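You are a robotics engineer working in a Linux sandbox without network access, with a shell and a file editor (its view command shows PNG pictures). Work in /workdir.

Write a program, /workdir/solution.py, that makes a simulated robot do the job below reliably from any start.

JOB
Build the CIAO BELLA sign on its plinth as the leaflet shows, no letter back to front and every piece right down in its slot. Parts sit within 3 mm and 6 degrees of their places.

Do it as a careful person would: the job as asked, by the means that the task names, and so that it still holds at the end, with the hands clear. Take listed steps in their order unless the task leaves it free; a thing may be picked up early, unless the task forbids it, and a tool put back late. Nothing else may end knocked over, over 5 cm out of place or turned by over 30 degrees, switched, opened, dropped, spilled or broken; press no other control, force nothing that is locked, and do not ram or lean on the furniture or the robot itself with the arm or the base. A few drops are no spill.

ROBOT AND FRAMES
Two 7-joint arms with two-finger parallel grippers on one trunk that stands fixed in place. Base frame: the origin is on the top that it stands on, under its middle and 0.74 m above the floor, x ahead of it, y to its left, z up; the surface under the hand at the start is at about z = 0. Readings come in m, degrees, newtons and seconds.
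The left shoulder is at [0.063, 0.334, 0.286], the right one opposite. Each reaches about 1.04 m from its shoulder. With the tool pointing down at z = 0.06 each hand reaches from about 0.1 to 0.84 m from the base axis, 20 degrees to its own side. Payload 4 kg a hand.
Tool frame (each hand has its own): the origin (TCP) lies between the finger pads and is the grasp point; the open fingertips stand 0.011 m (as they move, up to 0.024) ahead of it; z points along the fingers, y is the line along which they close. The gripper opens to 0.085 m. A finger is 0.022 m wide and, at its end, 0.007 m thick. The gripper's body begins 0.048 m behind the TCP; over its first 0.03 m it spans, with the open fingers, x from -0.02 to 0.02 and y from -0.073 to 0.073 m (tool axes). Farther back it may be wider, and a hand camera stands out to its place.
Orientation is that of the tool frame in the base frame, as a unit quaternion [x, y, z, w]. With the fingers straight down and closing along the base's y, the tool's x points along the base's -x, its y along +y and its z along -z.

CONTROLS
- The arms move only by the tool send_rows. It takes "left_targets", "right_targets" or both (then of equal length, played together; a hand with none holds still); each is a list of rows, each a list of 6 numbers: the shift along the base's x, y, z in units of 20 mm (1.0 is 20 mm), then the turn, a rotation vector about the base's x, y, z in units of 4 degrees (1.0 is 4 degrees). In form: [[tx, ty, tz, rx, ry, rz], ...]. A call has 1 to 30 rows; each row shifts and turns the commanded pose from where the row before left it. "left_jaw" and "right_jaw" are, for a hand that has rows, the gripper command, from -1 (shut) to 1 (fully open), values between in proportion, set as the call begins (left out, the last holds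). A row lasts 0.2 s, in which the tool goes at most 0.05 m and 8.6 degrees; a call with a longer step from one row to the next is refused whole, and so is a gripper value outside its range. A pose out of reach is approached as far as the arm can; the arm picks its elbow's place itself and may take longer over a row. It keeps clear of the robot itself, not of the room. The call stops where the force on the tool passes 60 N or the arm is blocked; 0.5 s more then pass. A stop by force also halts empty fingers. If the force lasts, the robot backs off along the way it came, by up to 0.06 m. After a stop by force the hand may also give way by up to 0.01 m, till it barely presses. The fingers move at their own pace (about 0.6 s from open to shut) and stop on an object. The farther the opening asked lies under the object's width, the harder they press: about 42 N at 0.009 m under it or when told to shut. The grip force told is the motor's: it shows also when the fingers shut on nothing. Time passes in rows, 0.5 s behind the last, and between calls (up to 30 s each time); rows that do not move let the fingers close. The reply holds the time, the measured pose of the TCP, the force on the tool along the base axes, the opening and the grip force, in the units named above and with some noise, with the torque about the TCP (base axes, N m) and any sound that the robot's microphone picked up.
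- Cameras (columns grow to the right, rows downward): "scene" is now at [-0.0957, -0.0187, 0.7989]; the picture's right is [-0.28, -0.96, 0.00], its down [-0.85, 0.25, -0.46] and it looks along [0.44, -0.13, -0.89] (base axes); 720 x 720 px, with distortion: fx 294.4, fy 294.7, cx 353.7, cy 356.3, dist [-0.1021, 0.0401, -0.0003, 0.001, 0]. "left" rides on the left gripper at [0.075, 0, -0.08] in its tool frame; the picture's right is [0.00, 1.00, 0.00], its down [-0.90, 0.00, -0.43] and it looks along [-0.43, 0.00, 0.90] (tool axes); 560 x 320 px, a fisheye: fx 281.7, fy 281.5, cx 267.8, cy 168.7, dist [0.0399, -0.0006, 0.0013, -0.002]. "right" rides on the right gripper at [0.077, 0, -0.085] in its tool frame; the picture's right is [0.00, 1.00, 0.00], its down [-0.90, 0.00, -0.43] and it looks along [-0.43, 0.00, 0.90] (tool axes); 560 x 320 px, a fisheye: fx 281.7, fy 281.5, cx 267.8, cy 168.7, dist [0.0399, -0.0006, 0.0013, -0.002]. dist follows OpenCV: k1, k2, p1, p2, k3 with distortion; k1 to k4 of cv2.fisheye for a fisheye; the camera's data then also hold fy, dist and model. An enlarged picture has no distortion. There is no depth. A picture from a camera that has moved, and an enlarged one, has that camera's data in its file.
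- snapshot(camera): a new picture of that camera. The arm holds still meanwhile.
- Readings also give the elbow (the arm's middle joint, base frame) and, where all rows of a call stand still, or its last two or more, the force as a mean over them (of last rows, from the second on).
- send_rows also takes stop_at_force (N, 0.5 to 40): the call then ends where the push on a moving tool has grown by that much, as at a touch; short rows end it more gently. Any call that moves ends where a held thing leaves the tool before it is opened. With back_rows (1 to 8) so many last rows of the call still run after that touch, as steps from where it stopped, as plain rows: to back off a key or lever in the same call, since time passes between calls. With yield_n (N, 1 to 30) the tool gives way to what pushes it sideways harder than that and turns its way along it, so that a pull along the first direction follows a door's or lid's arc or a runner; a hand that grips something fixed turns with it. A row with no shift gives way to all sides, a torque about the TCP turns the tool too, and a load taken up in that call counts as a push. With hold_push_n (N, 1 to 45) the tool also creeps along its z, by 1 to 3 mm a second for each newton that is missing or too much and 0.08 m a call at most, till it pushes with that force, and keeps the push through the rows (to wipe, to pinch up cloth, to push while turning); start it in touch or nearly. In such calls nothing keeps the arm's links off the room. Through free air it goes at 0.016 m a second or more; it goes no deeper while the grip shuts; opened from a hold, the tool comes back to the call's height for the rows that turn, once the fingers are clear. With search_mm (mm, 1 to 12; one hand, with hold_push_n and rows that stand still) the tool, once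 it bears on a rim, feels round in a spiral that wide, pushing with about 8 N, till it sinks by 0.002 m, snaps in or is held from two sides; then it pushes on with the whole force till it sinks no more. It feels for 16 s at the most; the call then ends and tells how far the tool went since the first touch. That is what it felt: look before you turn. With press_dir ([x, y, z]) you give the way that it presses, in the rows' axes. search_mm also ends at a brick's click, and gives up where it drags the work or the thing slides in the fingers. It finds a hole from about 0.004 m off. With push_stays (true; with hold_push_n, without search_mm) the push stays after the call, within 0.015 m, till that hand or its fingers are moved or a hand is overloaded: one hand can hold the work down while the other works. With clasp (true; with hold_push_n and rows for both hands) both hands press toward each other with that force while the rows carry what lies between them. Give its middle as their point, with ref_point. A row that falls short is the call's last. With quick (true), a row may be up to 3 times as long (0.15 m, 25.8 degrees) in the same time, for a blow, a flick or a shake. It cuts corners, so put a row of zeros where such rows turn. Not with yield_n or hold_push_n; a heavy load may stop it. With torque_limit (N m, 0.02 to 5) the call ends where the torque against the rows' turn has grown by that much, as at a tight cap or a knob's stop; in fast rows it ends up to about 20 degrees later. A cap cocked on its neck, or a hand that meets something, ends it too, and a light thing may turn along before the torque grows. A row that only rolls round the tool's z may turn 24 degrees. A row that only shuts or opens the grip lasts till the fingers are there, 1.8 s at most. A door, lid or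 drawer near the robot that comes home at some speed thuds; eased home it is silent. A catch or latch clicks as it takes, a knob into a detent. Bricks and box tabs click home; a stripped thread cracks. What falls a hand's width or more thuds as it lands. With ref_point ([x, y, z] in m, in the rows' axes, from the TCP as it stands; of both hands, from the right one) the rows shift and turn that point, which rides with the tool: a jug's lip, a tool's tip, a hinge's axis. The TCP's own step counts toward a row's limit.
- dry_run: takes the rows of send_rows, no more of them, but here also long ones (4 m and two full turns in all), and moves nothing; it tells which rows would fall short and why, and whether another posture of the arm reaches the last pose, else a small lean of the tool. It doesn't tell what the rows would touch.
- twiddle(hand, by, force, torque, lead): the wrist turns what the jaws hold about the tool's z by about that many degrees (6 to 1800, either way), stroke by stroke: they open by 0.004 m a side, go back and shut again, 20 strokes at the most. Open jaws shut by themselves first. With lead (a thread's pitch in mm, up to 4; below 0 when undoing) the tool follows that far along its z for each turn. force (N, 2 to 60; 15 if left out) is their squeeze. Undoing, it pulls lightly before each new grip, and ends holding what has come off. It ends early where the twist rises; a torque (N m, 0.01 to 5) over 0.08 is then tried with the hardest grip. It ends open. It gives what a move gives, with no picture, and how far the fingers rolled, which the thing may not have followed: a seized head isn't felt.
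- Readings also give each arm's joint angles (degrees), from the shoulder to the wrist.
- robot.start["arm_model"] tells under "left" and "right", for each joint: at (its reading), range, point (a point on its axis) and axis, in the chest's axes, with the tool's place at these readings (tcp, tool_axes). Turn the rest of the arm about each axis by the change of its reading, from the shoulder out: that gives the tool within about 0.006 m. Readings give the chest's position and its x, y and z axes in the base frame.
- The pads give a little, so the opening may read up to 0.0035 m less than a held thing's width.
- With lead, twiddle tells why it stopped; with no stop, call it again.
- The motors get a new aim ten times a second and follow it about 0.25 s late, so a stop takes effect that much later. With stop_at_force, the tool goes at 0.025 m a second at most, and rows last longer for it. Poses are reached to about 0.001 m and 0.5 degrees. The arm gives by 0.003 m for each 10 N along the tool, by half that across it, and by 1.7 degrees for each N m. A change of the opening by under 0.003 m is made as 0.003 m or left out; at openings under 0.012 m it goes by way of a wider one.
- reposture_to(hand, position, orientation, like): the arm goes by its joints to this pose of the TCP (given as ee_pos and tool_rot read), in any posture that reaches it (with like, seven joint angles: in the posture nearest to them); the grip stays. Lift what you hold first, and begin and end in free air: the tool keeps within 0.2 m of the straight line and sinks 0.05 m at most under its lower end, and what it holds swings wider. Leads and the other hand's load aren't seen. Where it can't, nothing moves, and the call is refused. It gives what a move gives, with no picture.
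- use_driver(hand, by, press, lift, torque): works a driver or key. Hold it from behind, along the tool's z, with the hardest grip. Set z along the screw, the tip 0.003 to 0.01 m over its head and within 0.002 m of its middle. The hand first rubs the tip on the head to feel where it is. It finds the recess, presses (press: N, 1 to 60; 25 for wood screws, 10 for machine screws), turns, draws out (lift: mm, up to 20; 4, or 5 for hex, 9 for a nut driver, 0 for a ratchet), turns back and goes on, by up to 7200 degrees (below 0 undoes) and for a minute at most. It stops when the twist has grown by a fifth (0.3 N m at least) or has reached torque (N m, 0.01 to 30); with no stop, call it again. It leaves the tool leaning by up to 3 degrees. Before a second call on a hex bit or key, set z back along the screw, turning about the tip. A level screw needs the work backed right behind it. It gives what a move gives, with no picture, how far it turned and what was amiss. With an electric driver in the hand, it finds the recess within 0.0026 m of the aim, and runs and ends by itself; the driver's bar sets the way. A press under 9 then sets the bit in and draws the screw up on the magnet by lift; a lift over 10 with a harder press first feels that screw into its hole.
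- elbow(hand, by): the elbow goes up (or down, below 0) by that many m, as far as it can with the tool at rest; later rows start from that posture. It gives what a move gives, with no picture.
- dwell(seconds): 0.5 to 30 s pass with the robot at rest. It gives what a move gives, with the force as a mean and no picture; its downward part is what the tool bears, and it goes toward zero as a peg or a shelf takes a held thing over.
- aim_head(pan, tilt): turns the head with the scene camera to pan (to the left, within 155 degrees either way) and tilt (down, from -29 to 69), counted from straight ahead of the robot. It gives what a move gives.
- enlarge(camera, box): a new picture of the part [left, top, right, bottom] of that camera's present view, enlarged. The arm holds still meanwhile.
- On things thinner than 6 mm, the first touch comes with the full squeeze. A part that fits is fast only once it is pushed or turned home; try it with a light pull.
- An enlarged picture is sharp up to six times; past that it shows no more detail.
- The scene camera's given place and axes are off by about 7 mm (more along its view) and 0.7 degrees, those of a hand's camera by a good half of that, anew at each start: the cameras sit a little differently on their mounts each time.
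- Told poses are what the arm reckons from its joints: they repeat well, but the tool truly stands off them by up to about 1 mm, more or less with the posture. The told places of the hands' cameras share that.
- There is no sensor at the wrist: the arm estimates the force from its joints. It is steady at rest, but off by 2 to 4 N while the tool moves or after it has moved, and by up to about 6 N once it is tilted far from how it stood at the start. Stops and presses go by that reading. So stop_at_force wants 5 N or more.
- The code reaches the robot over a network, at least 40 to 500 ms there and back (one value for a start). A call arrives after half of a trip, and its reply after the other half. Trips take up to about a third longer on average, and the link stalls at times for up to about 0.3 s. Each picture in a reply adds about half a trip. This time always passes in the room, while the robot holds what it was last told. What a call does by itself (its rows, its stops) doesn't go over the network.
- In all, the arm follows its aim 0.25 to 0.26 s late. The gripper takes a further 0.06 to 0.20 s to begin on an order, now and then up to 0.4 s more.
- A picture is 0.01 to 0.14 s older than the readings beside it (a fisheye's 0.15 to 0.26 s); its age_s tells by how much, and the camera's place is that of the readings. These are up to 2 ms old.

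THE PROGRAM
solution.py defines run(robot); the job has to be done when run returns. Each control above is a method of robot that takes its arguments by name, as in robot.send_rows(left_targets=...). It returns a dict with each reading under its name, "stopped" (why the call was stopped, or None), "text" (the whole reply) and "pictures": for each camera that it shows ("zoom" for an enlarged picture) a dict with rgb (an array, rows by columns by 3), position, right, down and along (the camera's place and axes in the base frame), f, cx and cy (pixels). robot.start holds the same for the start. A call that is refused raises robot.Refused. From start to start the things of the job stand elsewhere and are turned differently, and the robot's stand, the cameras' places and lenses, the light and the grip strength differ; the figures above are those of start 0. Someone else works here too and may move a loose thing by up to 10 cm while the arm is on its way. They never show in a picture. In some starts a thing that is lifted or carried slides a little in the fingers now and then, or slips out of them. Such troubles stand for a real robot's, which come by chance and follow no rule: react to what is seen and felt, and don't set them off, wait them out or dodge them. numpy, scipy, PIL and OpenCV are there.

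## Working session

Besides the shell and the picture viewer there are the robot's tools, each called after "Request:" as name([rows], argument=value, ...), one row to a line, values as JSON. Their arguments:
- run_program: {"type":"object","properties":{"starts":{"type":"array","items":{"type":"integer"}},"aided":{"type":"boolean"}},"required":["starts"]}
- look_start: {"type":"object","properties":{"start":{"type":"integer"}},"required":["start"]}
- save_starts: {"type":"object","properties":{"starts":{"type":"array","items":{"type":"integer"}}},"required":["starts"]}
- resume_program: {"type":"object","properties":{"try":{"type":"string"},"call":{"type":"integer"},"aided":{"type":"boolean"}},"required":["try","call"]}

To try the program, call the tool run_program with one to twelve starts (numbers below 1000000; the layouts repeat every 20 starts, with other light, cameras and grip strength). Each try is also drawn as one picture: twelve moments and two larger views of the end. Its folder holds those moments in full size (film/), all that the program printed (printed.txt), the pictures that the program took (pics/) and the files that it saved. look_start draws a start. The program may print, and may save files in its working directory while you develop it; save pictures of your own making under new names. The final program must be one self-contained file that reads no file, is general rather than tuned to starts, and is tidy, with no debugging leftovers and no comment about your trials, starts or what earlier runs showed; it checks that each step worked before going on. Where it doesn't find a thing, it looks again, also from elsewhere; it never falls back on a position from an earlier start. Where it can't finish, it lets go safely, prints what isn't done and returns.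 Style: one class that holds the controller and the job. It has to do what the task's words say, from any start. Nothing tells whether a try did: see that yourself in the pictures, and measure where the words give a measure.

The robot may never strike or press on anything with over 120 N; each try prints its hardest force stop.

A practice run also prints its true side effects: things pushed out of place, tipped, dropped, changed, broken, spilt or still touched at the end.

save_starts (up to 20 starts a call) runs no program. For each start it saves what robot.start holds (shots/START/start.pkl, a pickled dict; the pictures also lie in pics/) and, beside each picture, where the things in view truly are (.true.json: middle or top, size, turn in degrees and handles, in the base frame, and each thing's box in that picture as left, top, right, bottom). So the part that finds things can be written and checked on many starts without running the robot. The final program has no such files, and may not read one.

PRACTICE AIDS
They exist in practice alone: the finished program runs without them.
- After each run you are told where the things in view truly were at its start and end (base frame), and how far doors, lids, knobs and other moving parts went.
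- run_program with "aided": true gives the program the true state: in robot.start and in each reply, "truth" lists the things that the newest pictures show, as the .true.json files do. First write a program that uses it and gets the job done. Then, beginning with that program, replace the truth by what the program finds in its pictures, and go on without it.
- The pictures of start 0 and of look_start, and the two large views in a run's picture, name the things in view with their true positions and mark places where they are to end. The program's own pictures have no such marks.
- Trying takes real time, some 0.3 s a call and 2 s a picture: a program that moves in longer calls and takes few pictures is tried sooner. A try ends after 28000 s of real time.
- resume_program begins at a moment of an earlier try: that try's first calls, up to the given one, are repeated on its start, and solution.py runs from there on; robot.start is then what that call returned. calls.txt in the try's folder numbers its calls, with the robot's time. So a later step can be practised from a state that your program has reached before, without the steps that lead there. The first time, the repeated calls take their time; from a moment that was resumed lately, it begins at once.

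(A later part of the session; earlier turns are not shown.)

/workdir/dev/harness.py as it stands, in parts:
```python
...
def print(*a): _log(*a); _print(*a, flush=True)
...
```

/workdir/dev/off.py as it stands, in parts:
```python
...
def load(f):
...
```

```bash
cd /workdir; sed -n 262,325p <(cat src/c_vision.py src/d_search.py); echo -------; cat src/e_plan.py
```

```text
        return max([0] + [pose[2, 3] + half[2] for pose, half, _ in solids
                          if np.all(np.abs(moved(inv(pose), point)[:2]) < half[:2])])

    # Recognising a piece.

    def window(self, view, spot, colour, pixel, ignore=None):
        """The part of a picture round a spot, at a given size of pixel (m): where it plainly shows
        whether a piece of a colour is there, and where it shows one. Known pieces are left out."""
        size, eye = int(0.18 / pixel), self.eye(view)
        local = moved(inv(eye), spot)
        part = SimpleNamespace(f=local[2] / pixel, centre=size / 2 - local[:2] / pixel, size=size,
                               into=inv(eye))
        rays = to_rays(part, np.stack(np.meshgrid(*[np.arange(size)] * 2), axis=-1))
        rgb = sampled(view.rgb, to_pixels(view, rays))
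        coarse = raised(moved(eye, rays[2::4, 2::4] * local[2]), eye[:3, 3], spot[2])
        seen = self.in_sight(view, coarse.reshape(-1, 3)).reshape(coarse.shape[:2]).astype(np.uint8)
        blocked = 1 - cv2.resize(seen, (size, size), interpolation=cv2.INTER_NEAREST)
        for other in set(PIECE_COLOURS) - {colour}:
            blocked |= grown((colour_share(rgb, other) > 0.5).astype(np.uint8), 1)
        for piece in self.others(ignore):
            if norm(piece.pose[:3, 3] - spot) < 0.25:
                blocked |= grown(silhouette(piece.model, part.into @ piece.pose, part, size), 1)
        part.colour = colour_share(rgb, colour) * (1 - blocked)
        otherwise = ramp(rgb.max(axis=2), *DARK) - colour_share(rgb, colour, gloss=1.35)
        part.open = (part.colour + otherwise * (1 - blocked)).astype(np.float32)
        return part

    def misfit(self, view, piece):
        """The pixels that speak against a piece being where it is thought to be, as a share of
        those that it should cover, and how much of it is in sight."""
        part = self.window(view, middle_of(piece), piece.colour, 0.7 * MM, piece)
        shape = silhouette(piece.model, part.into @ piece.pose, part, part.size)
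        hull = cv2.fillConvexPoly(np.zeros_like(shape), cv2.convexHull(cv2.findNonZero(shape)), 1)
        lacking = np.sum((1 - grown(1 - shape, 1)) * (part.open - part.colour))
        spilt = np.sum((grown(hull, 5) - grown(shape, 1)) * part.colour)
        shown = np.sum(shape * part.open)
        return (lacking + spilt) / (shown + 1), shown / shape.sum()

    def judge(self, views, piece):
        """Notes how much some pictures speak against a piece, and how much of it they show."""
        misfits, shown = np.transpose([self.misfit(view, piece) for view in views])
        doubts = misfits + [0.5 * (1 - self.agreement(view, piece)) for view in views]
        piece.doubt, piece.shown = np.average(doubts, weights=shown + 1e-6), shown.max()

    def refit(self, views, piece, guesses, benefit=0.03):
        """Fits a piece from one guess after another till it clearly suits some pictures, and
        keeps the best fit. The first guess has some benefit of the doubt."""
        results = []
        for guess in guesses:
            expect(piece, guess)
            self.fit(views, [piece], [piece], (6, 4, 3, 2, 1.2))
            self.judge(views, piece)
            results.append((piece.doubt + benefit * bool(results), SimpleNamespace(**vars(piece))))
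            if piece.doubt < CLEAR_DOUBT:
                break
        expect(piece, min(results, key=lambda result: result[0])[1])

    def matches(self, view, spot, kind, stances):
        """Slides silhouettes over the picture round a spot. Yields a score and a pose for each
        stance, which gives a piece's turn and height."""
        colour, shape = kind.split()
        model, border = self.models[shape], 24
        part, pixel = self.window(view, spot, colour, 1.5 * MM), self.project(view, spot)
        for stance in stances:
-------

    # Choosing a grasp.

    def stroke_cost(self, hand, low, width, obstacles):
        """What it costs to grip or let go at a pose and rise from it: little where gaps and joints
        have room to spare, and without bound where they have none."""
        if lean(low) < 180 - TOOL_LEAN:
            return np.inf
        poses = [backed(low, share * ARRIVAL) for share in (0, 0.25, 0.55, 1)]
        postures = [self.posture(hand, pose) for pose in poses]
        if any(joints is None for joints in postures):
            return np.inf
        gap = np.inf
        for pose, opening in [(low, width)] + [(pose, width + SPARE) for pose in poses]:
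            gap = min(gap, self.clearance(hand, pose, opening, obstacles))
            if gap < 0.002:
                return np.inf
        play = np.delete(np.minimum(postures - JOINT_LOW, JOINT_HIGH - postures), 2, axis=1).min()
        reach = norm((low[:3, 3] - self.arms[hand].shoulder)[:2])
        return 2 * ramp(gap, 0.008, 0.002) + ramp(play, 15, 0) + reach

    def holds(self, piece, options, grasps):
        """The ways in which a hand can hold a piece in one of some (cost, pose), cheapest first."""
        holds = []
        for hand in HANDS:
            obstacles = self.obstacles(hand, piece)
            for grasp, (cost, pose) in product(grasps, options):
                cost += self.stroke_cost(hand, pose @ grasp.pose, grasp.width, obstacles)
                if cost < np.inf:
                    holds.append(SimpleNamespace(cost=cost + grasp.cost, hand=hand, grasp=grasp,
                                                 pose=pose))
        return sorted(holds, key=lambda hold: hold.cost)

    def seats(self, piece, slot):
        """The (cost, pose) in which a piece reads properly in a slot, unless another lies there.
        A letter that looks the same from behind had better keep the face that it shows."""
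        seat = self.seat(slot)
        strays = [solid for other in self.others(piece) if not other.slot
                  for solid in placed(other.pose, other.model.solids)]
        if strays and least_gap(stacked(strays), moved(seat, piece.model.skin)) < 0:
            return []
        if not piece.model.symmetric:
            return [(0, seat)]
        return [(facing_cost(piece, piece.pose, option), option)
                for option in (seat, seat @ turn("z", 180))]

    def open_spots(self, piece):
        """New places in plain view where a piece can be left, roomy and near ones first."""
        spots = self.spots(0.04, 0.05)
        spots = spots[(spots[:, 0] > 0.13) & (spots[:, 1] > self.table.right + 0.1)
                      & (spots[:, 1] < self.table.left - 0.1)]
        solids = self.thing_solids(self.others(piece)) + self.holder_solids() + self.trunk_solids()
        spots = spots[~hidden(solids, spots, np.array(self.lens["scene"]["position"]))]
        room = distances(stacked(solids), spots).min(axis=0, initial=0.09)
        way = norm((spots - middle_of(piece))[:, :2], axis=1)
        cost = 0.06 * (way + norm(spots - (0.35, 0, 0), axis=1)) + 0.03 * (spots[:, 0] < 0.2) - room
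        return [spots[i] for i in np.argsort(cost) if room[i] > 0.05 and way[i] > 0.04]

    def parkings(self, piece, picks, stances, onward=()):
        """Plans that put a piece down on the table with one of some holds, in one of some
        stances, and so that one of the onward holds can take it from there."""
        obstacles = {hand: self.obstacles(hand, piece) for hand in HANDS}

        def cheapest(holds, pose):
            upright = (hold for hold in holds if lean(pose @ hold.grasp.pose) > 180 - TOOL_LEAN)
            for hold in islice(upright, 12):
                cost = self.stroke_cost(hold.hand, pose @ hold.grasp.pose, hold.grasp.width,
                                        obstacles[hold.hand])
                if cost < np.inf:
                    return hold.cost + cost, hold
            return np.inf, None

        plans = []
        for count, spot in enumerate(spread_out(self.open_spots(piece), 0.07)):
            if plans and count >= 4:
                break
            for stance, angle in product(stances, range(0, 360, 30)):
                pose = shift(*spot) @ turn("z", angle) @ stance @ shift(*-piece.model.middle)
                pose = rested(piece.model, pose)
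                first, pick = cheapest(picks, pose)
                second, later = cheapest(onward, pose) if pick and onward else (0, pick)
                if later:
                    cost = 1.5 + first + second + facing_cost(piece, pose, later.pose)
                    plans.append(plan_for(piece, pick, pose, None, cost))
        return plans

    def drags(self, piece):
        """Plans that draw a piece which no grasp can take over the ground into the open."""
        things = stacked(self.thing_solids(self.others(piece)) + self.holder_solids()
                         + self.trunk_solids())
        body = moved(shift(z=0.003) @ piece.pose, piece.model.hull[::3])
        gap = np.clip(least_gap(things, body), -0.006, 0) - 0.002
        holds = self.holds(piece, [(0, piece.pose)], list(touches(piece)))[:12]
        obstacles = {hand: self.obstacles(hand, piece) for hand in HANDS}
        for spot in self.open_spots(piece):
            offset = (spot - middle_of(piece))[:2]
            way = [shift(*share * offset) for share in np.linspace(0, 1, 13)]
            if norm(offset) < 0.25 and all(least_gap(things, moved(step, body)) > gap
                                           for step in way):
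                for hold in holds:
                    tool = piece.pose @ hold.grasp.pose
                    if all(self.stroke_cost(hold.hand, step @ tool, 0, obstacles[hold.hand])
                           < np.inf for step in way[::2]):
                        yield plan_for(piece, hold, way[-1] @ piece.pose, None, hold.cost)
                        break

    def has_way(self, plan):
        """Whether a hand has a clear way to a piece, and on with it as planned."""
        hand, piece, grasp = plan.hand, plan.piece, plan.grasp
        obstacles, rest = self.obstacles(hand, piece), self.resting(hand)
        start, end = (backed(pose @ grasp.pose, ARRIVAL) for pose in (piece.pose, plan.pose))
        over = self.posture(hand, backed(piece.pose @ grasp.pose, APPROACH))
        return bool(
            over is not None
            and self.route(hand, self.forward(hand, rest)[0], rest, over, grasp.width + SPARE,
                           self.obstacles(hand))
            and self.route(hand, start, self.posture(hand, start), self.posture(hand, end),
                           grasp.width, obstacles, moved(inv(grasp.pose), piece.model.skin)))

    def best(self, plans):
        """The cheapest few of some plans that can be carried out."""
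        cheap = sorted(plans, key=lambda plan: plan.cost)[:10]
        return list(islice(filter(self.has_way, cheap), 3))

    def picks(self, piece):
        model = piece.model
        return self.holds(piece, [(0, piece.pose)], model.face_grasps + model.other_grasps)

    def plans(self, piece, slot):
        """Ways to get a piece into a slot. Where no one grasp does that well, it is stood on the
        table, or else laid where it can be stood up, or else dragged to where it can be taken."""
        model = piece.model
        picks = self.holds(piece, [(0, piece.pose)], model.face_grasps)
        puts = self.holds(piece, self.seats(piece, slot), model.face_grasps)
        plans = self.best(
            plan_for(piece, pick, put.pose, slot, pick.cost + put.cost - put.grasp.cost)
            for pick, put in product(picks, puts)
            if pick.hand == put.hand and pick.grasp is put.grasp)
        if puts and all(plan.cost > DETOUR_COST for plan in plans):
            picks = self.picks(piece)
            plans += self.best(self.parkings(piece, picks, [IDENTITY], puts))
        if puts and not plans:
            righting = [SimpleNamespace(cost=grasp.cost, hand=hand, grasp=grasp, pose=IDENTITY)
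                        for grasp, hand in product(model.face_grasps + model.other_grasps, HANDS)
                        if lean(grasp.pose) > 180 - TOOL_LEAN]
            fallen = [stance for stance in model.stances if lean(stance) > 60]
            plans = (self.best(self.parkings(piece, picks, fallen, righting))
                     or self.best(islice(self.drags(piece), 3)))
        return plans

    def clearings(self, kind, slot):
        """Plans that take other loose pieces away from a slot, or from the pieces meant for it."""
        places = [self.seat(slot)[:3, 3]] + [middle_of(piece) for piece in self.loose(kind)]
        for reach, place in product((0.06, 0.1), places):
            for piece in self.pieces:
                if (piece.sure and not piece.slot
                        and 0 < norm((middle_of(piece) - place)[:2]) < reach):
                    yield from (self.best(self.parkings(piece, self.picks(piece),
                                                        piece.model.stances))
                                or self.best(islice(self.drags(piece), 3)))
```

```bash
cd /workdir; cat src/f_job.py; echo ------; cat dev/harness.py; echo -----; cat dev/x_stuck.py; cat dev/sum.sh
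```

```text
    # Handling a piece.

    def sight_loose(self, hand, piece):
        """Measures a loose piece with a hand's camera, and makes sure that it is still there. A
        leaning one is also fitted to the picture that it was found in, which tells no depth."""
        views, pose = [self.look(hand, ball(middle_of(piece), 0.065))] + piece.views, piece.pose
        guesses = [(pose, error(6, 8))]
        if lean(pose) < 3:
            standing = squared(pose, max(TAB, self.support(pose[:3, 3])))
            guesses.insert(0, (standing, error((6, 6, 0.3), (0.2, 0.2, 6))))
        elif is_level(piece):
            guesses.insert(0, (pose, error((6, 6, 1), (0.5, 0.5, 6))))
        for earlier, depth in product(piece.views, (8, -8, 16, -16, 24, -24)):
            sight = unit(middle_of(piece) - self.eye(earlier)[:3, 3])
            guesses.append((shift(*depth * MM * sight) @ pose, error(6, 8)))
        self.refit(views, piece, (on_ground(piece.model, *guess) for guess in guesses), 0.1)
        piece.views = []
        if piece.doubt > (LOST_DOUBT if lean(piece.pose) < 3 else SURE_DOUBT):
            self.forget(piece)
            self.scan(self.look(hand))
            self.lose(piece, "is not where it was")

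    def sight_plinth(self, close, far, slot):
        """Measures where the plinth is from a hand over a slot. Returns whether it is about where
        it was; if not, it is sought anew."""
        plinth = self.plinth
        expect(plinth, estimate(squared(plinth.pose), error((3, 3, 0.7), (0.15, 0.15, 1)),
                                slot_pose(*slot)))
        self.fit([close], [plinth], [plinth], (6, 4, 3, 2))
        if self.shows_plinth(far) or self.agreement(close, plinth) > 0.75:
            return True
        self.find_plinth(self.overview())
        return False

    def sight_held(self, slot=None):
        """Measures how the held piece sits in the fingers, in which it may have slid, and over a
        slot also where the plinth is. Returns whether the plinth is where it was."""
        piece, hand = self.held, self.held.hand
        around = ball(middle_of(piece), 0.055)
        if slot:
            around = np.vstack([around, ball(self.seat(slot)[:3, 3], 0.06)])
        close, far = views = [self.look(camera, around) for camera in (hand, "scene")]
        expect(far.error, estimate(IDENTITY, error(2, 0.1)))
        if slot and not self.sight_plinth(close, far, slot):
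            return False
        self.refit(views, piece, slid_guesses(self.tool(hand), piece.grip))
        things = [piece, self.plinth] if slot else [piece]
        self.fit(views, things, things + [far.error], (2, 1.5, 1))
        piece.grip = inv(self.tool(hand)) @ piece.pose
        require(piece.doubt < LOST_DOUBT, f"the {piece.kind} sits amiss in the fingers")
        return True

    def approach(self, plan):
        """Brings a hand over its grasp. Returns whether it is there and can go down to it."""
        pose = plan.piece.pose @ plan.grasp.pose
        goal = self.posture(plan.hand, backed(pose, APPROACH))
        return (goal is not None and self.send(plan.hand, goal, plan.grasp.width + SPARE)
                and self.in_reach(plan.hand, [pose]))

    def take(self, plan):
        """Grips a piece and lifts it."""
        hand, piece, grasp = plan.hand, plan.piece, plan.grasp
        self.sight_loose(hand, piece)
        low = piece.pose @ grasp.pose
        require(self.clearance(hand, low, grasp.width + SPARE, self.obstacles(hand, piece)) > 0,
                f"there is no room for the fingers at the {piece.kind}")
        self.slide(hand, backed(low, APPROACH))
        if self.slide(hand, low, stop_at_force=10):
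            self.lose(piece, "is out of the fingers' reach, for they met something")
        self.stay(hand, 0)
        if abs(self.opening(hand) - grasp.width + 0.001) > 0.004:
            self.lose(piece, "is not between the fingers as it should be")
        self.held, piece.hand, piece.grasp, piece.grip = piece, hand, grasp, inv(grasp.pose)
        lift = [backed(self.aim[hand], z * MM) for z in (3, 9, 18, 30, 50, 75, 96)]
        require(not self.follow(hand, lift), f"the {piece.kind} does not come along")

    def drag(self, plan):
        """Presses lightly on a piece with the shut fingers, and draws it along."""
        hand, piece, offset = plan.hand, plan.piece, (plan.pose - plan.piece.pose)[:3, 3]
        self.sight_loose(hand, piece)
        low = piece.pose @ plan.grasp.pose
        self.slide(hand, backed(low, APPROACH), opening=0)
        self.slide(hand, backed(low, 0.015), 0.015)
        if self.slide(hand, shift(z=-0.008) @ low, 0.004, stop_at_force=5):
            self.slide(hand, shift(z=-0.0015) @ self.aim[hand])
            self.slide(hand, shift(*offset) @ self.aim[hand], 0.005, stop_at_force=10)
        self.slide(hand, backed(self.aim[hand], APPROACH), 0.015)
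        self.forget(piece)
        self.lost_at = middle_of(piece) + offset

    def carry(self, pose):
        """Takes the held piece to high over a pose."""
        piece = self.held
        goal = self.posture(piece.hand, backed(pose @ inv(piece.grip), ARRIVAL))
        require(goal is not None and self.travel(piece.hand, goal),
                f"there is no clear way for the {piece.kind}")

    def let_go(self, hand):
        """Opens the fingers a little and rises."""
        self.held = None
        self.stay(hand, self.opening(hand) + SPARE + 0.001)
        self.slide(hand, backed(self.aim[hand], APPROACH), 0.015)

    def line_up(self, slot, over):
        """Brings the held piece to just over its slot. Returns whether it is there, in line."""
        piece, hand = self.held, self.held.hand
        opening, obstacles = piece.grasp.width + SPARE, self.obstacles(hand, piece)
        for _ in range(3):
            require(self.clearance(hand, over(0), opening, obstacles) > -0.001,
                    f"there is no room for the fingers at the {piece.kind}'s slot")
            high = over(max(self.aim[hand][2, 3] - over(0)[2, 3], HOVER))
            stopped = self.follow(hand, line(self.aim[hand], high) + line(high, over(HOVER), 0.02))
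            require(not stopped, f"the {piece.kind} met something on its way down")
            if not self.sight_held(slot):
                return False
            distance, angle = apart(self.tool(hand), over(HOVER))
            if distance < 0.003 and angle < 2:
                break
        return not self.slide(hand, over(TAB + 0.003), 0.01)

    def push_home(self, over):
        """Lowers the held piece into its slot, feeling round for that if need be, and presses it
        down. Returns whether it sank as far as it should; if not, it is drawn out again."""
        hand = self.held.hand
        self.slide(hand, over(-0.002), 0.004, stop_at_force=6)
        for push in ({"hold_push_n": 10}, {"hold_push_n": 12, "search_mm": 3}):
            self.stay(hand, press_dir=[0, 0, -1], **push)
            if abs(self.tool(hand)[2, 3] - over(0)[2, 3]) < TAB / 3:
                return True
        self.slide(hand, shift(z=HOVER) @ self.aim[hand], 0.01)
        return False

    def insert(self, plan):
        """Sets the held piece right down into its slot."""
        piece, slot = self.held, plan.slot
        seat = inv(self.plinth.pose) @ plan.pose

        def over(height):
            return shift(z=height) @ self.plinth.pose @ seat @ inv(piece.grip)

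        for _ in range(3):
            self.carry(self.plinth.pose @ seat)
            if self.sight_held(slot) and self.line_up(slot, over) and self.push_home(over):
                piece.slot = slot
                self.carry_along()
                self.let_go(piece.hand)
                return
        raise RuntimeError(f"the {piece.kind} does not go into its slot")

    def set_down(self, plan):
        """Puts the held piece down on the table."""
        piece, hand = self.held, self.held.hand
        self.carry(plan.pose)
        self.sight_held()
        for _ in range(3):
            low = rested(piece.model, plan.pose) @ inv(piece.grip)
            if self.aim[hand][2, 3] > low[2, 3] + 0.03:
                self.follow(hand, line(self.aim[hand], backed(low, ARRIVAL))
                            + line(backed(low, ARRIVAL), backed(low, 0.025), 0.025))
            touched = self.slide(hand, shift(z=-0.005) @ low, 0.004, stop_at_force=7)
            self.sight_held()
            if touched and moved(piece.pose, piece.model.hull)[:, 2].min() < 0.004:
                break
        piece.pose = rested(piece.model, frame(piece.pose[:3, 3], plan.pose[:3, :3]))
        self.let_go(hand)

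    def carry_out(self, plan):
        if plan.grasp.width == 0:
            self.drag(plan)
        else:
            self.take(plan)
            (self.insert if plan.slot else self.set_down)(plan)

    def put_aside(self):
        """Stands the held piece on the table, or else puts it there as it is held."""
        piece = self.held
        self.slide(piece.hand, backed(self.aim[piece.hand], 0.03), 0.01)
        grasp = SimpleNamespace(pose=inv(piece.grip), width=piece.grasp.width)
        hold = [SimpleNamespace(cost=0, hand=piece.hand, grasp=grasp, pose=piece.pose)]
        plans = (self.parkings(piece, hold, [IDENTITY])
                 or self.parkings(piece, hold, [frame((0, 0, 0), piece.pose[:3, :3])]))
        require(plans, f"there is no free place for the {piece.kind}")
        self.set_down(min(plans, key=lambda plan: plan.cost))

    def lower_blindly(self):
        """Lowers the held piece onto whatever is under it."""
        piece, hand = self.held, self.held.hand
        floor = rested(piece.model, piece.pose, -0.005) @ inv(piece.grip)
        self.slide(hand, floor, 0.005, stop_at_force=7)
        self.forget(piece)
        self.let_go(hand)

    def free_hands(self):
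        """Puts down what is held, and takes the hands up out of tight places."""
        for way in (self.put_aside, self.lower_blindly):
            with suppress(RuntimeError, self.robot.Refused):
                if self.held:
                    way()
        for hand in HANDS:
            with suppress(RuntimeError, self.robot.Refused):
                if self.aim[hand][2, 3] < 0.18:
                    self.let_go(hand)

    # The job.

    def get_ready(self):
        """Clears the view, and learns the lie of the table and how the cameras sit."""
        self.robot.aim_head(pan=0, tilt=65)
        for hand in HANDS:
            self.slide(hand, shift(z=max(0, 0.35 - self.aim[hand][2, 3])) @ self.aim[hand])
        for hand in HANDS:
            self.rest(hand)
        self.survey()
        self.calibrate()
        self.take_stock()
        self.seek(KINDS)

    def move_piece(self, kind, slot):
        """Takes a piece of a kind into a slot, or a stage nearer to it. Of two, one that has
        fallen or stands on the plinth goes first, for it may be in the way."""
        def rank(plan):
            astray = lean(plan.piece.pose) > 10 or plan.piece.pose[2, 3] > STEPS["low"][2]
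            return not astray, plan.cost

        self.seek([kind])
        if self.is_filled(slot):
            return
        require(self.loose(kind), f"the {kind} is not to be found")
        plans = sorted((plan for piece in self.loose(kind) for plan in self.plans(piece, slot)),
                       key=rank)
        for plan in plans or self.clearings(kind, slot):
            plan.grasp.cost += 1  # stays if this goes wrong, so that other grasps get their turn
            if self.approach(plan):
                self.carry_out(plan)
                plan.grasp.cost -= 1
                return
        raise RuntimeError(f"no hand can get at the {kind}")

    def attempt(self, step, *arguments):
        """Does a step, and frees the hands if it goes wrong. Returns whether it went well."""
        try:
            step(*arguments)
        except (RuntimeError, self.robot.Refused) as trouble:
            print(f"Setback: {trouble}.")
            self.free_hands()
            return False
        return True

    def succeeds(self, step):
        return any(self.attempt(step) for _ in range(3))

    def build(self):
        """Works on the first empty slot in the leaflet's order, after a fresh look each time."""
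        tries, ready = Counter(), self.succeeds(self.get_ready)
        while (checked := ready and self.succeeds(self.take_stock)):
            empty = [(kind, slot) for kind, slot in LEAFLET_ORDER if not self.is_filled(slot)]
            kind, slot = next((step for step in empty if tries[step] < PATIENCE), (None, None))
            if kind is None:
                break
            tries[kind, slot] += 1 if self.attempt(self.move_piece, kind, slot) else 2
        self.report(checked)

    def report(self, checked):
        undone = [] if checked else ["the last look at the sign"]
        undone += [f"the {kind} in slot {index + 1} of the {step} step"
                   for kind, (step, index) in LEAFLET_ORDER if not self.is_filled((step, index))]
        print(f"Not done: {', '.join(undone)}." if undone else "The sign is built.")


def run(robot):
    SignBuilder(robot).build()
------


# ---------------------------------------------------------------- development harness
import pickle as _pk, time as _time, os as _os, functools as _ft, traceback as _tb, random as _rnd
np.set_printoptions(precision=3, suppress=True, linewidth=170)
_os.makedirs('dbg', exist_ok=True)
_S = SimpleNamespace(b=None, n=0, t0=_time.time(), calls=0, cpu0=_time.process_time(), views=[], rgb={}, truth=None, limit=1500)
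_print = print; _LOG = open('log.txt', 'w')
def _log(*a): _print('[%d %.0fs]' % (_S.calls, _S.b.state.get('clock', 0)), *a, flush=True, file=_LOG)
def print(*a): _log(*a); _print(*a, flush=True)
def _p(pose): return '(%.1f %.1f %.1f h%.1f l%.1f)' % (*(pose[:3, 3] * 1e3), heading(pose), lean(pose))
def _pc(p): return '%s%s %s d%.2f s%.2f' % (p.kind, '' if p.sure else '?', _p(p.pose), getattr(p, 'doubt', -1), getattr(p, 'shown', -1))
class _Abort(Exception): pass
class _Robot:
    def __init__(s, r): s._r = r; s.start = r.start; s.Refused = r.Refused
    def __getattr__(s, name):
        def call(**k):
            _S.calls += 1
            if _S.b and _S.b.state['clock'] > _S.limit: raise _Abort('time limit of the harness')
            try: r = getattr(s._r, name)(**k)
            except s.Refused as e: _log('REFUSED', name, e); raise
            if name == 'dry_run' and 'fall short' in r['text']: _log('dry', r['text'][:260])
            if r.get('stopped') and 'changed by as much' not in r['stopped']: _log('stop:', r['stopped'][:110])
            if 'truth' in r: _S.truth = r['truth']
            return r
        return call
def _dump(b, tag, **more):
    _S.n += 1
    d = {k: v for k, v in vars(b).items() if k not in ('robot', 'skins', 'models', 'arms', 'wide')}
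    d['state'] = {k: v for k, v in b.state.items() if k != 'pictures'}
    d['lens'] = {c: {k: v for k, v in l.items() if k != 'rgb'} for c, l in b.lens.items()}
    models = {id(m): s for s, m in b.models.items()}
    class P(_pk.Pickler):
        def persistent_id(s, o):
            if id(o) in models: return ('model', models[id(o)])
            if isinstance(o, np.ndarray) and o.ndim == 3 and id(o) in _S.rgb: return ('rgb', _S.rgb[id(o)][0])
            for v in _S.views:
                if o is v.grey: return ('grey', _S.rgb[id(v.rgb)][0])
            if isinstance(o, np.ndarray) and o.ndim == 3 and o.size > 500000: return ('none', 0)
    with open('dbg/%03d_%s.pkl' % (_S.n, tag), 'wb') as f: P(f).dump((d, more))
def _wrap(name):
    def deco(f):
        old = getattr(SignBuilder, name)
        setattr(SignBuilder, name, lambda self, *a, **k: f(self, _ft.partial(old, self, *a, **k), *a, **k))
    return deco
@_wrap('look')
def _(b, go, *a, **k):
    v = go(); v.call = _S.calls; name = 'v%03d' % _S.calls
    cv2.imwrite('dbg/%s.png' % name, v.rgb[..., ::-1].round().astype(np.uint8))
    _S.rgb[id(v.rgb)] = (name, v.rgb); _S.views = _S.views[-8:] + [v]
    for key in [k for k in _S.rgb if not any(id(w.rgb) == k for w in _S.views)]: del _S.rgb[key]
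    _dump(b, 'look%03d' % _S.calls, view=v, truth=_S.truth)
    return v
@_wrap('recognise')
def _(b, go, view, spot, kinds, att):
    r = sorted(go(), key=lambda p: p.doubt)
    if r and (r[0].doubt > CLEAR_DOUBT or att != 'upright'): _log('  rec', att, view.camera, view.call, spot, ' | '.join('%s h%.0f l%.0f d%.2f' % (p.kind, heading(p.pose), lean(p.pose), p.doubt) for p in r[:3]))
    return r
@_wrap('identify')
def _(b, go, view, *a):
    old = list(b.pieces); go(); new = [p for p in b.pieces if not any(p is o for o in old)]
    _log('  +', view.camera, *[_pc(p) + ' %s' % (p.slot or '',) for p in new])
    if new and not (new[0].sure and lean(new[0].pose) < 3): _dump(b, 'ident', piece=new[0], views=[view], args=a)
@_wrap('forget')
def _(b, go, p):
    if p is not None: _log('  forget', _pc(p))
    go()
@_wrap('anywhere')
def _(b, go, view, pairs, *a):
    r = go(); _S.any = getattr(_S, 'any', []) + ['%s %.2f' % (_p(r[0]), r[1])]; return r
@_wrap('survey')
def _(b, go):
    _S.any = []
    try: return go()
    finally: _log('survey', *_S.any)
@_wrap('inspect')
def _(b, go, target, *a):
    _log('inspect', target); return go()
@_wrap('calibrate')
def _(b, go):
    _log('table', b.table, 'plinth', _p(b.plinth.pose)); go()
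    _log('calibrated', _p(b.plinth.pose), *['%s %s' % (c, (to_twist(e.pose) * 1e3).round(1)) for c, e in b.camera_error.items()])
    V = _S.views[-8:]; _log('   ', *['%s %.2f' % (v.camera[0], b.agreement(v, b.plinth)) for v in V]); _dump(b, 'cal', views=V)
@_wrap('plans')
def _(b, go, piece, slot):
    t = _time.process_time(); r = go()
    if not r or _time.process_time() - t > 4: _log('plans', len(r), 'cpu %.0f' % (_time.process_time() - t), _pc(piece)); _dump(b, 'plans', piece=piece, slot=slot, views=_S.views[-1:])
    return r
@_wrap('has_way')
def _(b, go, plan):
    r = go()
    if not r: _log('no way', plan.hand)
    return r
@_wrap('approach')
def _(b, go, plan):
    r = go(); _log('APPROACH', r, _pc(plan.piece), plan.hand, 'lean %.0f w%.0f cost %.1f' % (180 - lean(plan.piece.pose @ plan.grasp.pose), plan.grasp.width * 1e3, plan.cost), plan.slot or _p(plan.pose), b.joints(plan.hand).round()); return r
@_wrap('travel')
def _(b, go, hand, goal, *a):
    r = go()
    if not r: _log('travel failed', hand, goal.round(), b.joints(hand).round(), _p(b.tool(hand))); _dump(b, 'travel', hand=hand, goal=goal, views=_S.views[-1:])
    return r
@_wrap('reposture')
def _(b, go, hand, goal):
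    q = b.joints(hand); r = go(); _log('reposture', hand, r, q.round(), '->', goal.round()); return r
@_wrap('sight_loose')
def _(b, go, hand, piece):
    old = piece.pose
    try: go()
    finally: _log('  loose', _pc(piece), 'moved', (to_twist(inv(old) @ piece.pose)[:3] * 1e3).round(1)); _dump(b, 'loose', piece=piece, views=_S.views[-1:], old=old)
@_wrap('sight_held')
def _(b, go, slot=None):
    piece = b.held; hand = piece.hand; old = piece.grip; pl = b.plinth.pose
    try: return go()
    finally:
        d = to_twist(inv(old) @ inv(b.tool(hand)) @ piece.pose); t = ''
        if slot:
            t = 'in slot %s plinth moved %s agree %s' % (_p(inv(b.seat(slot)) @ piece.pose), (to_twist(inv(pl @ slot_pose(*slot)) @ b.seat(slot))[:3] * 1e3).round(1), np.round([b.agreement(v, b.plinth) for v in _S.views[-2:]], 2))
        _log('  held d%.2f slid' % getattr(piece, 'doubt', -1), (d[:3] * 1e3).round(1), np.degrees(d[3:]).round(1), t); _dump(b, 'held', piece=piece, views=_S.views[-2:], slot=slot, hand=hand, old=old)
@_wrap('follow')
def _(b, go, hand, path, opening=None, **o):
    t = b.state['clock']; r = go()
    if (o and (r or 'hold_push_n' in o or o['stop_at_force'] != 10 or b.opening(hand) < .005)) or opening == 0: _log('  follow', *o.values(), 'STOP' * bool(r), 'off', ((b.tool(hand) - path[-1])[:3, 3] * 1e3).round(1), 'F', b.state[hand + '_ft_force'], 'w', b.opening(hand), b.state[hand + '_finger_force'], '%.1fs' % (b.state['clock'] - t))
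    return r
@_wrap('take_stock')
def _(b, go):
    _S.chk = []; go()
    if _S.chk: _log('  check', *_S.chk)
@_wrap('check_seated')
def _(b, go, view, p):
    s = p.slot; go(); _S.chk.append('%s%.2f' % (p.kind.split()[1][0], p.doubt))
    if not p.slot: _log('  UNSEATED', _pc(p), _p(inv(b.seat(s)) @ p.pose)); _dump(b, 'check', views=[view], piece=p)
@_wrap('shows_plinth')
def _(b, go, view):
    r = go()
    if not r: _log('  plinth not shown %.2f' % b.agreement(view, b.plinth))
    return r
def experiment(b): b.build()
def run(robot):
    b = _S.b = SignBuilder(_Robot(robot))
    try: experiment(b)
    except Exception: _log(_tb.format_exc()); print(_tb.format_exc()[-330:])
    print('real %.0f s, cpu %.0f s' % (_time.time() - _S.t0, _time.process_time() - _S.cpu0))
-----


# ---- experiment: let some pieces fall at awkward places, and seat only those
_S.limit = 1900
_R = np.random.default_rng(int(_os.path.basename(_os.getcwd()).split('start')[-1]) * 7 + 1)
def _truth(b):
    b.robot.enlarge(camera='scene', box=[0, 0, 720, 720])
    _log('TRUTH', *['%s %s %s' % (t['name'], t['centre'], t.get('yaw')) for t in _S.truth or [] if ('letter' in t['name'] and 'holder' not in t['name'] or 'lemon' in t['name']) and not any(norm(np.subtract(t['centre'][:2], middle_of(p)[:2])) < .012 for p in b.pieces)])
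def _fumble(b, kind, slot):
    plans = sorted((q for p in b.loose(kind) for q in b.plans(p, slot)), key=lambda q: q.cost)
    plan = next(filter(b.approach, plans)); home = plan.piece.pose
    b.take(plan); piece, hand = b.held, plan.hand
    for _ in range(60):
        w = _R.random()
        base = b.plinth.pose @ shift(_R.uniform(-.17, .17), _R.uniform(-.06, .0), 0) if w < .55 else home @ shift(*_R.normal(0, .05, 2), 0)
        at = base[:3, 3]; at[2] = b.support(at) + _R.uniform(.07, .11)
        pose = shift(*at) @ turn('z', heading(base) + _R.normal(0, 20)) @ turn('y', _R.normal(0, 20))
        goal = b.posture(hand, pose @ inv(piece.grip))
        if goal is not None and b.clearance(hand, pose @ inv(piece.grip), .03, b.obstacles(hand, piece), moved(piece.grip, piece.model.skin)) > .008 and b.travel(hand, goal): break
    _log('DROP', kind, _p(piece.pose))
    b.robot.send_rows(**{hand + '_targets': [[0] * 6] * 3, hand + '_jaw': 2 * (b.opening(hand) + .006) / .085 - 1})
    b.stay(hand, 0)
def experiment(b):
    b.succeeds(b.get_ready)
    for i in sorted(_R.choice(11, 3, replace=False)):
        kind, slot = LEAFLET_ORDER[i]; tries = 0
        b.attempt(_fumble, b, kind, slot); b.succeeds(b.take_stock); _truth(b)
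        while not b.is_filled(slot) and tries < 14:
            tries += 1 if b.attempt(b.move_piece, kind, slot) else 2
            b.succeeds(b.take_stock)
            if not b.is_filled(slot): _truth(b)
        print(kind, 'SEATED' if b.is_filled(slot) else 'FAILED', tries)
#!/bin/bash
# summary of a run's log
for d in "$@"; do echo "== $d"; grep -v "survey\|reposture.*True\|  loose\|  held\|  follow\|  + \|  check\|forget" $d/log.txt | cut -c1-190
python3 - $d/log.txt <<'P'
import sys,re
import numpy as np
for l in open(sys.argv[1]):
    m=re.search(r'held d(\S+) slid \[(.*?)\] \[(.*?)\]',l)
    if m:
        v=np.array(m.group(2).split(),float); a=np.array(m.group(3).split(),float)
        if np.abs(v).max()>3.5 or np.abs(a).max()>5 or float(m.group(1))>.3: print(l.strip()[:150])
    m=re.search(r'loose .* d(\S+) s',l)
    if m and float(m.group(1))>.35: print(l.strip()[:150])
    if 'follow 12' in l: print(l.strip()[:150])
print([l for l in open(sys.argv[1]) if '  check' in l][-1:])
P
done
```

```bash
cd /workdir; ls runs | tail -12; grep -n "calibrated\|  held\|  follow\|APPROACH\|  loose" runs/016_start36/log.txt | cut -c1-200 | head -90
```

```text
015_start13
015_start5
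015_start7
015_start8
016_start20
016_start26
016_start27
016_start35
016_start36
016_start37
016_start38
016_start39
9:[42 101s] calibrated (308.2 239.2 -0.1 h-90.0 l0.0) left [ 0.7 -1.  -5.7 -2.4  3.7  5. ] right [ 2.2  2.3 -3.6 -8.5  3.5 -2.4] scene [-2.   2.5 11.6 -4.8 -1.2 10.1]
37:[78 168s] APPROACH True pink B (242.4 -138.1 20.8 h-80.5 l0.2) d0.08 s1.00 left lean 12 w16 cost 3.7 ('low', 0) [ -93.  -32. -146.  104.  -34.   42.   46.]
38:[79 168s]   loose pink B (241.5 -137.5 21.9 h-80.7 l0.1) d0.10 s0.88 moved [-0.8 -0.8  1.2]
39:[82 175s]   follow  off [-0.2  0.1 -0.2] F [-0.3, 0.6, -1.0] w 0.0161 36.8 1.9s
42:[88 181s]   held d0.04 slid [0.4 0.3 0.2] [-0.1  0.9 -0.2] in slot (-0.9 -0.2 95.7 h-0.2 l1.1) plinth moved [0.3 0.1 0.3] agree [0.99 1.  ]
43:[91 185s]   held d0.03 slid [-0.8 -0.1  0. ] [-0.1 -0.1 -0.1] in slot (-1.0 -0.1 45.7 h-0.3 l0.3) plinth moved [-0.3  0.1 -0.2] agree [0.99 1.  ]
44:[93 191s]   follow 6 STOP off [-0.3 -0.4  2.2] F [-1.0, -0.2, -0.2] w 0.0161 36.6 2.4s
45:[94 192s]   follow [0, 0, -1] 10  off [ 0.   0.  -0.1] F [-1.6, -0.7, 9.7] w 0.0161 36.8 1.4s
49:[104 216s] APPROACH True pink E (174.9 504.2 21.0 h114.3 l0.0) d0.10 s1.00 left lean 12 w16 cost 3.7 ('low', 1) [-81.  10. -14. 136.  -9.  43. -41.]
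50:[105 216s]   loose pink E (176.1 502.7 16.1 h113.6 l0.1) d0.16 s1.00 moved [-1.9 -0.5 -4.9]
51:[108 223s]   follow  off [-0. -0. -0.] F [-1.6, -0.2, -1.1] w 0.0161 36.6 1.6s
53:[115 238s]   held d0.06 slid [3.6 0.7 5.3] [ 0.3  0.9 -0.3] in slot (3.8 0.5 102.0 h-0.4 l0.9) plinth moved [-0.2  0.1 -0.3] agree [1.   0.98]
54:[118 241s]   held d0.06 slid [0.3 0.2 1. ] [-0.   0.  -0.2] in slot (0.3 -0.7 45.9 h-0.2 l0.1) plinth moved [-0.1  0.3  0.3] agree [0.99 0.97]
55:[120 246s]   follow 6 STOP off [ 0.  -0.   2.7] F [-1.3, 1.2, -0.4] w 0.0161 37.2 2.3s
56:[121 248s]   follow [0, 0, -1] 10  off [ 0.2 -0.3 -0.1] F [-2.1, 1.4, 11.6] w 0.0161 36.9 1.4s
61:[132 277s] APPROACH True pink L (303.1 -58.2 23.3 h-80.9 l0.2) d0.15 s1.00 right lean 0 w16 cost 1.6 ('low', 2) [ 48.  22.  -2. 114.   1.  44.  48.]
62:[133 277s]   loose pink L (304.7 -58.6 21.9 h-80.6 l0.2) d0.08 s1.00 moved [ 0.7  1.5 -1.4]
63:[136 285s]   follow  off [-0.4  0.1  0.3] F [0.3, 0.3, 0.3] w 0.0161 36.4 1.8s
64:[141 290s]   held d0.11 slid [0.7 0.6 1. ] [ 0.1 -0.5  0. ] in slot (-0.1 0.0 96.7 h0.2 l0.4) plinth moved [0.7 0.2 0.4] agree [0.98 0.93]
65:[144 294s]   held d0.08 slid [-0.1 -0.1 -0.3] [-0.1 -0.6 -0.3] in slot (0.4 0.1 46.4 h-0.1 l0.7) plinth moved [ 0.  -0.2 -0.5] agree [1.   0.94]
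66:[146 299s]   follow 6 STOP off [-0.2 -0.6 16.6] F [0.4, 0.5, -1.2] w 0.0161 36.9 1.5s
67:[147 301s]   follow [0, 0, -1] 10  off [  0.5   0.7 -12.5] F [0.0, 0.5, 1.3] w 0.0161 37.2 1.5s
72:[158 330s] APPROACH True pink L (218.1 602.0 15.0 h115.6 l0.2) d0.10 s1.00 left lean 0 w16 cost 2.2 ('low', 3) [-58.  16.  -0. 126.   0.  38. -58.]
73:[159 330s]   loose pink L (216.4 595.7 16.0 h115.7 l0.0) d0.13 s0.83 moved [-5.   4.2  1. ]
74:[162 337s]   follow  off [ 0.  -0.1  0.2] F [-0.2, 1.9, -1.4] w 0.0161 37.3 1.6s
76:[169 351s]   held d0.06 slid [3.2 0.3 6.3] [ 0.1 -0.9  0.5] in slot (3.5 1.2 101.4 h0.5 l0.8) plinth moved [-0.7 -0.4  0.1] agree [0.99 0.95]
77:[172 355s]   held d0.06 slid [ 0.1  0.2 -0.1] [0.2 0.1 0.1] in slot (0.7 -0.5 46.6 h0.2 l0.3) plinth moved [-0.1  0.1 -0.1] agree [0.95 0.94]
78:[174 361s]   follow 6 STOP off [ 0.1 -0.7 17.2] F [-0.1, 0.2, -0.8] w 0.0161 36.7 1.4s
79:[175 362s]   follow [0, 0, -1] 10  off [ 0.   0.4 -6.9] F [0.6, 1.4, -1.6] w 0.0161 37.1 1.5s
81:[176 369s]   follow [0, 0, -1] 12 3 STOP off [-0.5  2.1 -7.9] F [-1.4, -0.3, -2.0] w 0.0161 36.6 6.4s
86:[187 397s] APPROACH True pink A (327.4 -192.8 21.4 h99.2 l0.1) d0.06 s1.00 right lean 0 w16 cost 1.7 ('low', 4) [ 25.  14.  -2. 127.   1.  39.  71.]
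87:[188 397s]   loose pink A (327.1 -192.9 21.9 h98.4 l0.1) d0.05 s1.00 moved [-0.   0.4  0.5]
88:[191 404s]   follow  off [ 0.   0.7 -0.2] F [-0.4, 0.4, 1.2] w 0.0161 37.0 1.7s
89:[196 409s]   held d0.10 slid [-1.2 -0.7  1.2] [-0.3  0.3  0.1] in slot (0.1 0.1 96.8 h179.9 l0.3) plinth moved [0.7 0.6 0.4] agree [0.96 0.9 ]
90:[199 413s]   held d0.06 slid [ 0.5 -0.1 -0.5] [-0.   0.6 -0.1] in slot (0.1 0.3 45.5 h179.9 l0.8) plinth moved [-0.3  0.1 -0.3] agree [0.93 0.89]
91:[201 419s]   follow 6  off [0.4 0.1 2.6] F [-0.8, -0.3, 3.9] w 0.0161 37.3 2.0s
92:[202 420s]   follow [0, 0, -1] 10  off [0.4 0.6 1.5] F [-1.6, -1.8, 9.7] w 0.0161 36.9 1.4s
96:[212 447s] APPROACH True blue C (245.3 537.6 17.6 h113.5 l0.2) d0.09 s0.87 left lean 0 w16 cost 1.4 ('high', 1) [-25.  12.  25. 132.  -8.  37. -57.]
97:[213 447s]   loose blue C (243.9 533.6 24.5 h114.4 l5.6) d0.12 s0.99 moved [-3.2  2.9  7. ]
98:[216 454s]   follow  off [-0.2  0.4  0.1] F [-0.9, 0.9, -0.1] w 0.0161 37.1 1.6s
99:[221 463s]   held d0.13 slid [ 1.9  0.5 -2.1] [ 0.3 -5.   0. ] in slot (2.6 0.9 94.4 h-0.1 l5.2) plinth moved [-0.2 -0.6  0.3] agree [0.81 0.95]
100:[224 467s]   held d0.11 slid [ 0.4 -0.2 -0.8] [-0.  -0.1 -0.1] in slot (0.1 -0.1 46.2 h0.1 l0.3) plinth moved [ 0.2 -0.1 -0.4] agree [0.8  0.92]
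101:[226 473s]   follow 6 STOP off [-0.2  0.6  2. ] F [0.5, -0.1, 0.3] w 0.0161 36.8 2.3s
102:[227 475s]   follow [0, 0, -1] 10  off [ 0.2 -0.3 -0.2] F [-1.7, -0.5, 10.8] w 0.0161 36.8 1.5s
107:[238 500s] APPROACH True blue I (232.6 -71.5 17.1 h99.6 l0.2) d0.11 s0.99 left lean 0 w16 cost 1.1 ('high', 2) [ 65.  29.  -2. 103.   1.  48.  13.]
108:[239 500s]   loose blue I (230.4 -71.1 21.9 h99.6 l0.1) d0.13 s0.99 moved [0.7 2.1 4.8]
109:[242 507s]   follow  off [-0.2  0.1  0. ] F [-0.8, 0.8, -0.7] w 0.0161 36.6 1.6s
110:[247 513s]   held d0.13 slid [ 0.4 -0.3  0.3] [-0.  -0.3 -0. ] in slot (0.2 -0.3 96.8 h-179.9 l0.1) plinth moved [-0.4 -0.   0.4] agree [0.77 0.93]
111:[250 517s]   held d0.11 slid [ 0.2 -0.2  0.4] [-0.   0.  -0.1] in slot (0.5 0.4 46.7 h-179.8 l0.4) plinth moved [ 0.1  0.2 -0.3] agree [0.79 0.89]
112:[252 523s]   follow 6 STOP off [-0.4 -0.1  2.9] F [0.0, -0.1, -0.2] w 0.0161 37.0 2.3s
113:[253 524s]   follow [0, 0, -1] 10  off [ 0.2 -0.3 -0.1] F [-2.3, -0.3, 10.5] w 0.0161 37.0 1.4s
118:[264 552s] APPROACH True blue A (120.8 629.5 20.4 h114.8 l0.1) d0.08 s0.98 left lean 0 w16 cost 1.3 ('high', 3) [-78.  15.   1. 126.  -0.  39. -36.]
119:[265 552s]   loose blue A (120.3 625.6 16.1 h114.8 l0.1) d0.06 s0.91 moved [-3.3  2.  -4.3]
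120:[268 559s]   follow  off [ 0.1 -0.  -0.4] F [-1.1, -0.5, 0.1] w 0.0161 36.6 1.8s
122:[274 571s]   held d0.19 slid [2.8 0.2 6.3] [ 0.1  0.9 -0. ] in slot (-3.1 0.4 102.4 h179.9 l1.0) plinth moved [ 0.  -0.6 -0.4] agree [0.81 0.87]
123:[277 577s]   held d0.19 slid [-0.1 -0.4  1.2] [-0.2  0.1 -0.1] in slot (0.6 0.3 46.8 h179.8 l0.1) plinth moved [-0.1  0.2  0.2] agree [0.8  0.88]
124:[279 586s]   follow 6 STOP off [ 0.2 -0.   3.8] F [-0.9, 0.5, 0.6] w 0.0161 36.2 2.2s
125:[280 587s]   follow [0, 0, -1] 10  off [ 0.3  0.1 -0.2] F [-2.7, 2.0, 10.0] w 0.0161 37.2 1.5s
129:[290 610s] APPROACH True blue O (148.5 567.0 20.3 h114.5 l0.0) d0.10 s0.98 left lean 12 w16 cost 1.7 ('high', 4) [-71.  15.  10. 127. -13.  48. -25.]
130:[291 610s]   loose blue O (149.1 562.5 16.1 h114.5 l0.0) d0.10 s0.97 moved [-4.3  1.3 -4.1]
131:[294 618s]   follow  off [ 0.  -0.3  0.1] F [-0.4, -0.1, -0.9] w 0.0161 36.5 1.9s
133:[300 628s]   held d0.17 slid [ 4.6 -0.5  5.9] [-0.3  0.3  0.2] in slot (-5.1 -0.2 101.9 h180.0 l0.6) plinth moved [0.3 0.1 0. ] agree [0.85 0.86]
134:[303 635s]   held d0.15 slid [0.6 0.5 1. ] [-0.1 -0.3  0.2] in slot (-0.2 0.3 46.2 h-179.8 l0.3) plinth moved [-0.5 -0.4  0.1] agree [0.78 0.86]
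135:[305 641s]   follow 6 STOP off [ 0.1 -0.7  3. ] F [-1.9, 1.0, 0.7] w 0.0161 36.8 2.3s
136:[306 642s]   follow [0, 0, -1] 10  off [ 0.1  0.1 -0.1] F [-3.9, 2.1, 10.3] w 0.0161 36.6 1.4s
140:[316 666s] APPROACH True yellow lemon (335.4 598.4 16.5 h150.5 l0.2) d0.08 s0.97 left lean 0 w16 cost 1.1 ('high', 0) [-30.  26.  19. 115. -12.  41. -94.]
141:[317 666s]   loose yellow lemon (336.2 598.5 16.1 h150.0 l0.1) d0.07 s0.88 moved [-0.6 -0.5 -0.4]
142:[320 673s]   follow  off [ 0.2 -0.1  0.5] F [0.0, -0.1, -0.5] w 0.0161 36.9 1.6s
143:[326 684s]   held d0.15 slid [ 0.9  0.4 -1.1] [-0.1  0.9  0.1] in slot (0.1 0.4 94.0 h-0.0 l0.8) plinth moved [0.7 0.6 0.3] agree [0.8  0.92]
144:[329 688s]   held d0.13 slid [0.7 0.4 1.1] [ 0.1 -0.1 -0.2] in slot (0.9 -0.6 46.0 h-0.0 l0.2) plinth moved [-0.   0.3  0. ] agree [0.79 0.89]
145:[331 694s]   follow 6 STOP off [0.1 0.2 3. ] F [0.2, 0.4, -1.2] w 0.0161 36.4 2.2s
146:[332 695s]   follow [0, 0, -1] 10  off [ 0.  -0.2 -0.3] F [-2.5, -1.5, 10.9] w 0.0161 37.0 1.4s
151:[342 715s] APPROACH True yellow lemon (415.1 -42.8 17.3 h84.0 l0.1) d0.04 s0.95 left lean 0 w16 cost 1.1 ('high', 5) [-98. -69. -90.  87. -69.  91. -80.]
152:[343 715s]   loose yellow lemon (415.7 -42.9 16.1 h84.2 l0.0) d0.13 s0.90 moved [-0.1 -0.5 -1.2]
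153:[346 722s]   follow  off [-0.1  0.1  0.3] F [-0.8, -1.0, -2.3] w 0.0161 37.4 1.8s
156:[352 730s]   held d0.15 slid [ 0.9  0.9 -0.5] [0.4 0.1 0. ] in slot (-0.4 0.9 95.7 h0.3 l0.8) plinth moved [-0.5 -0.7 -0.3] agree [0.83 0.86]
157:[355 735s]   held d0.15 slid [ 0.3 -0.3  0.8] [-0.   0.5  0. ] in slot (-1.2 -0.7 46.1 h-0.1 l0.5) plinth moved [-0.  -0.   0.2] agree [0.76 0.85]
158:[357 741s]   follow 6 STOP off [-0.2 -0.1  2.8] F [-0.6, -0.3, -0.2] w 0.0161 36.8 2.3s
159:[358 742s]   follow [0, 0, -1] 10  off [ 0.1 -0.2 -0.3] F [-2.7, 0.1, 11.8] w 0.0161 36.5 1.4s
```

```bash
cd /workdir; grep -n "survey" runs/016_start36/log.txt | cut -c1-220 | head -20; ls runs/016_start36 runs/016_start36/dbg | head -40; python - <<'P'
import json,glob
f=sorted(glob.glob('shots/16/pics/*scene*.true.json'))
for t in json.load(open(f[0])):
    if 'holder' in t['name'] or 'plinth' in t['name']: print(t)
P
```

```text
2:[11 18s] survey (314.0 242.0 0.0 h-90.0 l0.0) 0.95 (426.0 234.0 0.0 h-86.0 l0.0) 0.49 (282.0 -138.0 0.0 h100.0 l0.0) 0.69 (306.0 326.0 0.0 h92.0 l0.0) 0.34
11:[44 101s] survey (422.0 242.0 0.0 h-92.0 l0.0) 0.63 (274.0 -130.0 0.0 h100.0 l0.0) 0.74 (302.0 158.0 0.0 h88.0 l0.0) 0.33
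34:[73 155s] survey (422.0 242.0 0.0 h-92.0 l0.0) 0.63 (274.0 -130.0 0.0 h100.0 l0.0) 0.74 (302.0 326.0 0.0 h88.0 l0.0) 0.35
47:[101 204s] survey (422.0 242.0 0.0 h-92.0 l0.0) 0.63 (274.0 -130.0 0.0 h100.0 l0.0) 0.76 (302.0 158.0 0.0 h88.0 l0.0) 0.33
58:[128 259s] survey (422.0 242.0 0.0 h-92.0 l0.0) 0.62 (274.0 -130.0 0.0 h100.0 l0.0) 0.76 (302.0 326.0 0.0 h88.0 l0.0) 0.35
69:[154 316s] survey (422.0 242.0 0.0 h-92.0 l0.0) 0.62 (274.0 -130.0 0.0 h100.0 l0.0) 0.78 (302.0 322.0 0.0 h92.0 l0.0) 0.34
83:[183 379s] survey (422.0 242.0 0.0 h-92.0 l0.0) 0.62 (274.0 -130.0 0.0 h100.0 l0.0) 0.78 (302.0 322.0 0.0 h92.0 l0.0) 0.34
94:[209 435s] survey (422.0 242.0 0.0 h-92.0 l0.0) 0.62 (274.0 -130.0 0.0 h100.0 l0.0) 0.82 (290.0 -274.0 0.0 h92.0 l0.0) 0.37
104:[234 484s] survey (422.0 242.0 0.0 h-92.0 l0.0) 0.62 (274.0 -130.0 0.0 h100.0 l0.0) 0.82 (290.0 -274.0 0.0 h92.0 l0.0) 0.37
115:[260 535s] survey (422.0 242.0 0.0 h-92.0 l0.0) 0.62 (274.0 -130.0 0.0 h100.0 l0.0) 0.83 (290.0 -274.0 0.0 h92.0 l0.0) 0.37
127:[287 599s] survey (422.0 242.0 0.0 h-92.0 l0.0) 0.62 (274.0 -130.0 0.0 h100.0 l0.0) 0.83 (290.0 -274.0 0.0 h92.0 l0.0) 0.37
138:[313 653s] survey (422.0 242.0 0.0 h-92.0 l0.0) 0.62 (274.0 -130.0 0.0 h100.0 l0.0) 0.83 (290.0 -274.0 0.0 h92.0 l0.0) 0.37
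147:[338 702s] survey (422.0 242.0 0.0 h-92.0 l0.0) 0.63 (274.0 -130.0 0.0 h100.0 l0.0) 0.83 (290.0 -274.0 0.0 h92.0 l0.0) 0.37
160:[364 751s] survey (422.0 242.0 0.0 h-92.0 l0.0) 0.63 (274.0 -130.0 0.0 h100.0 l0.0) 0.83 (290.0 -274.0 0.0 h92.0 l0.0) 0.37
runs/016_start36:
calls.txt
dbg
film
film.png
log.txt
pics
printed.txt
solution.py

runs/016_start36/dbg:
001_look009.pkl
002_look010.pkl
003_look011.pkl
004_look012.pkl
005_look017.pkl
006_look020.pkl
007_look025.pkl
008_look032.pkl
009_look035.pkl
010_look038.pkl
011_look042.pkl
012_cal.pkl
013_look043.pkl
014_look044.pkl
015_look045.pkl
016_look046.pkl
017_look047.pkl
018_look048.pkl
019_look049.pkl
020_look050.pkl
021_look051.pkl
022_look052.pkl
023_look053.pkl
024_ident.pkl
025_look054.pkl
026_ident.pkl
027_ident.pkl
028_look055.pkl
029_look058.pklTraceback (most recent call last):
  File "<stdin>", line 4, in <module>
TypeError: string indices must be integers, not 'str'
```

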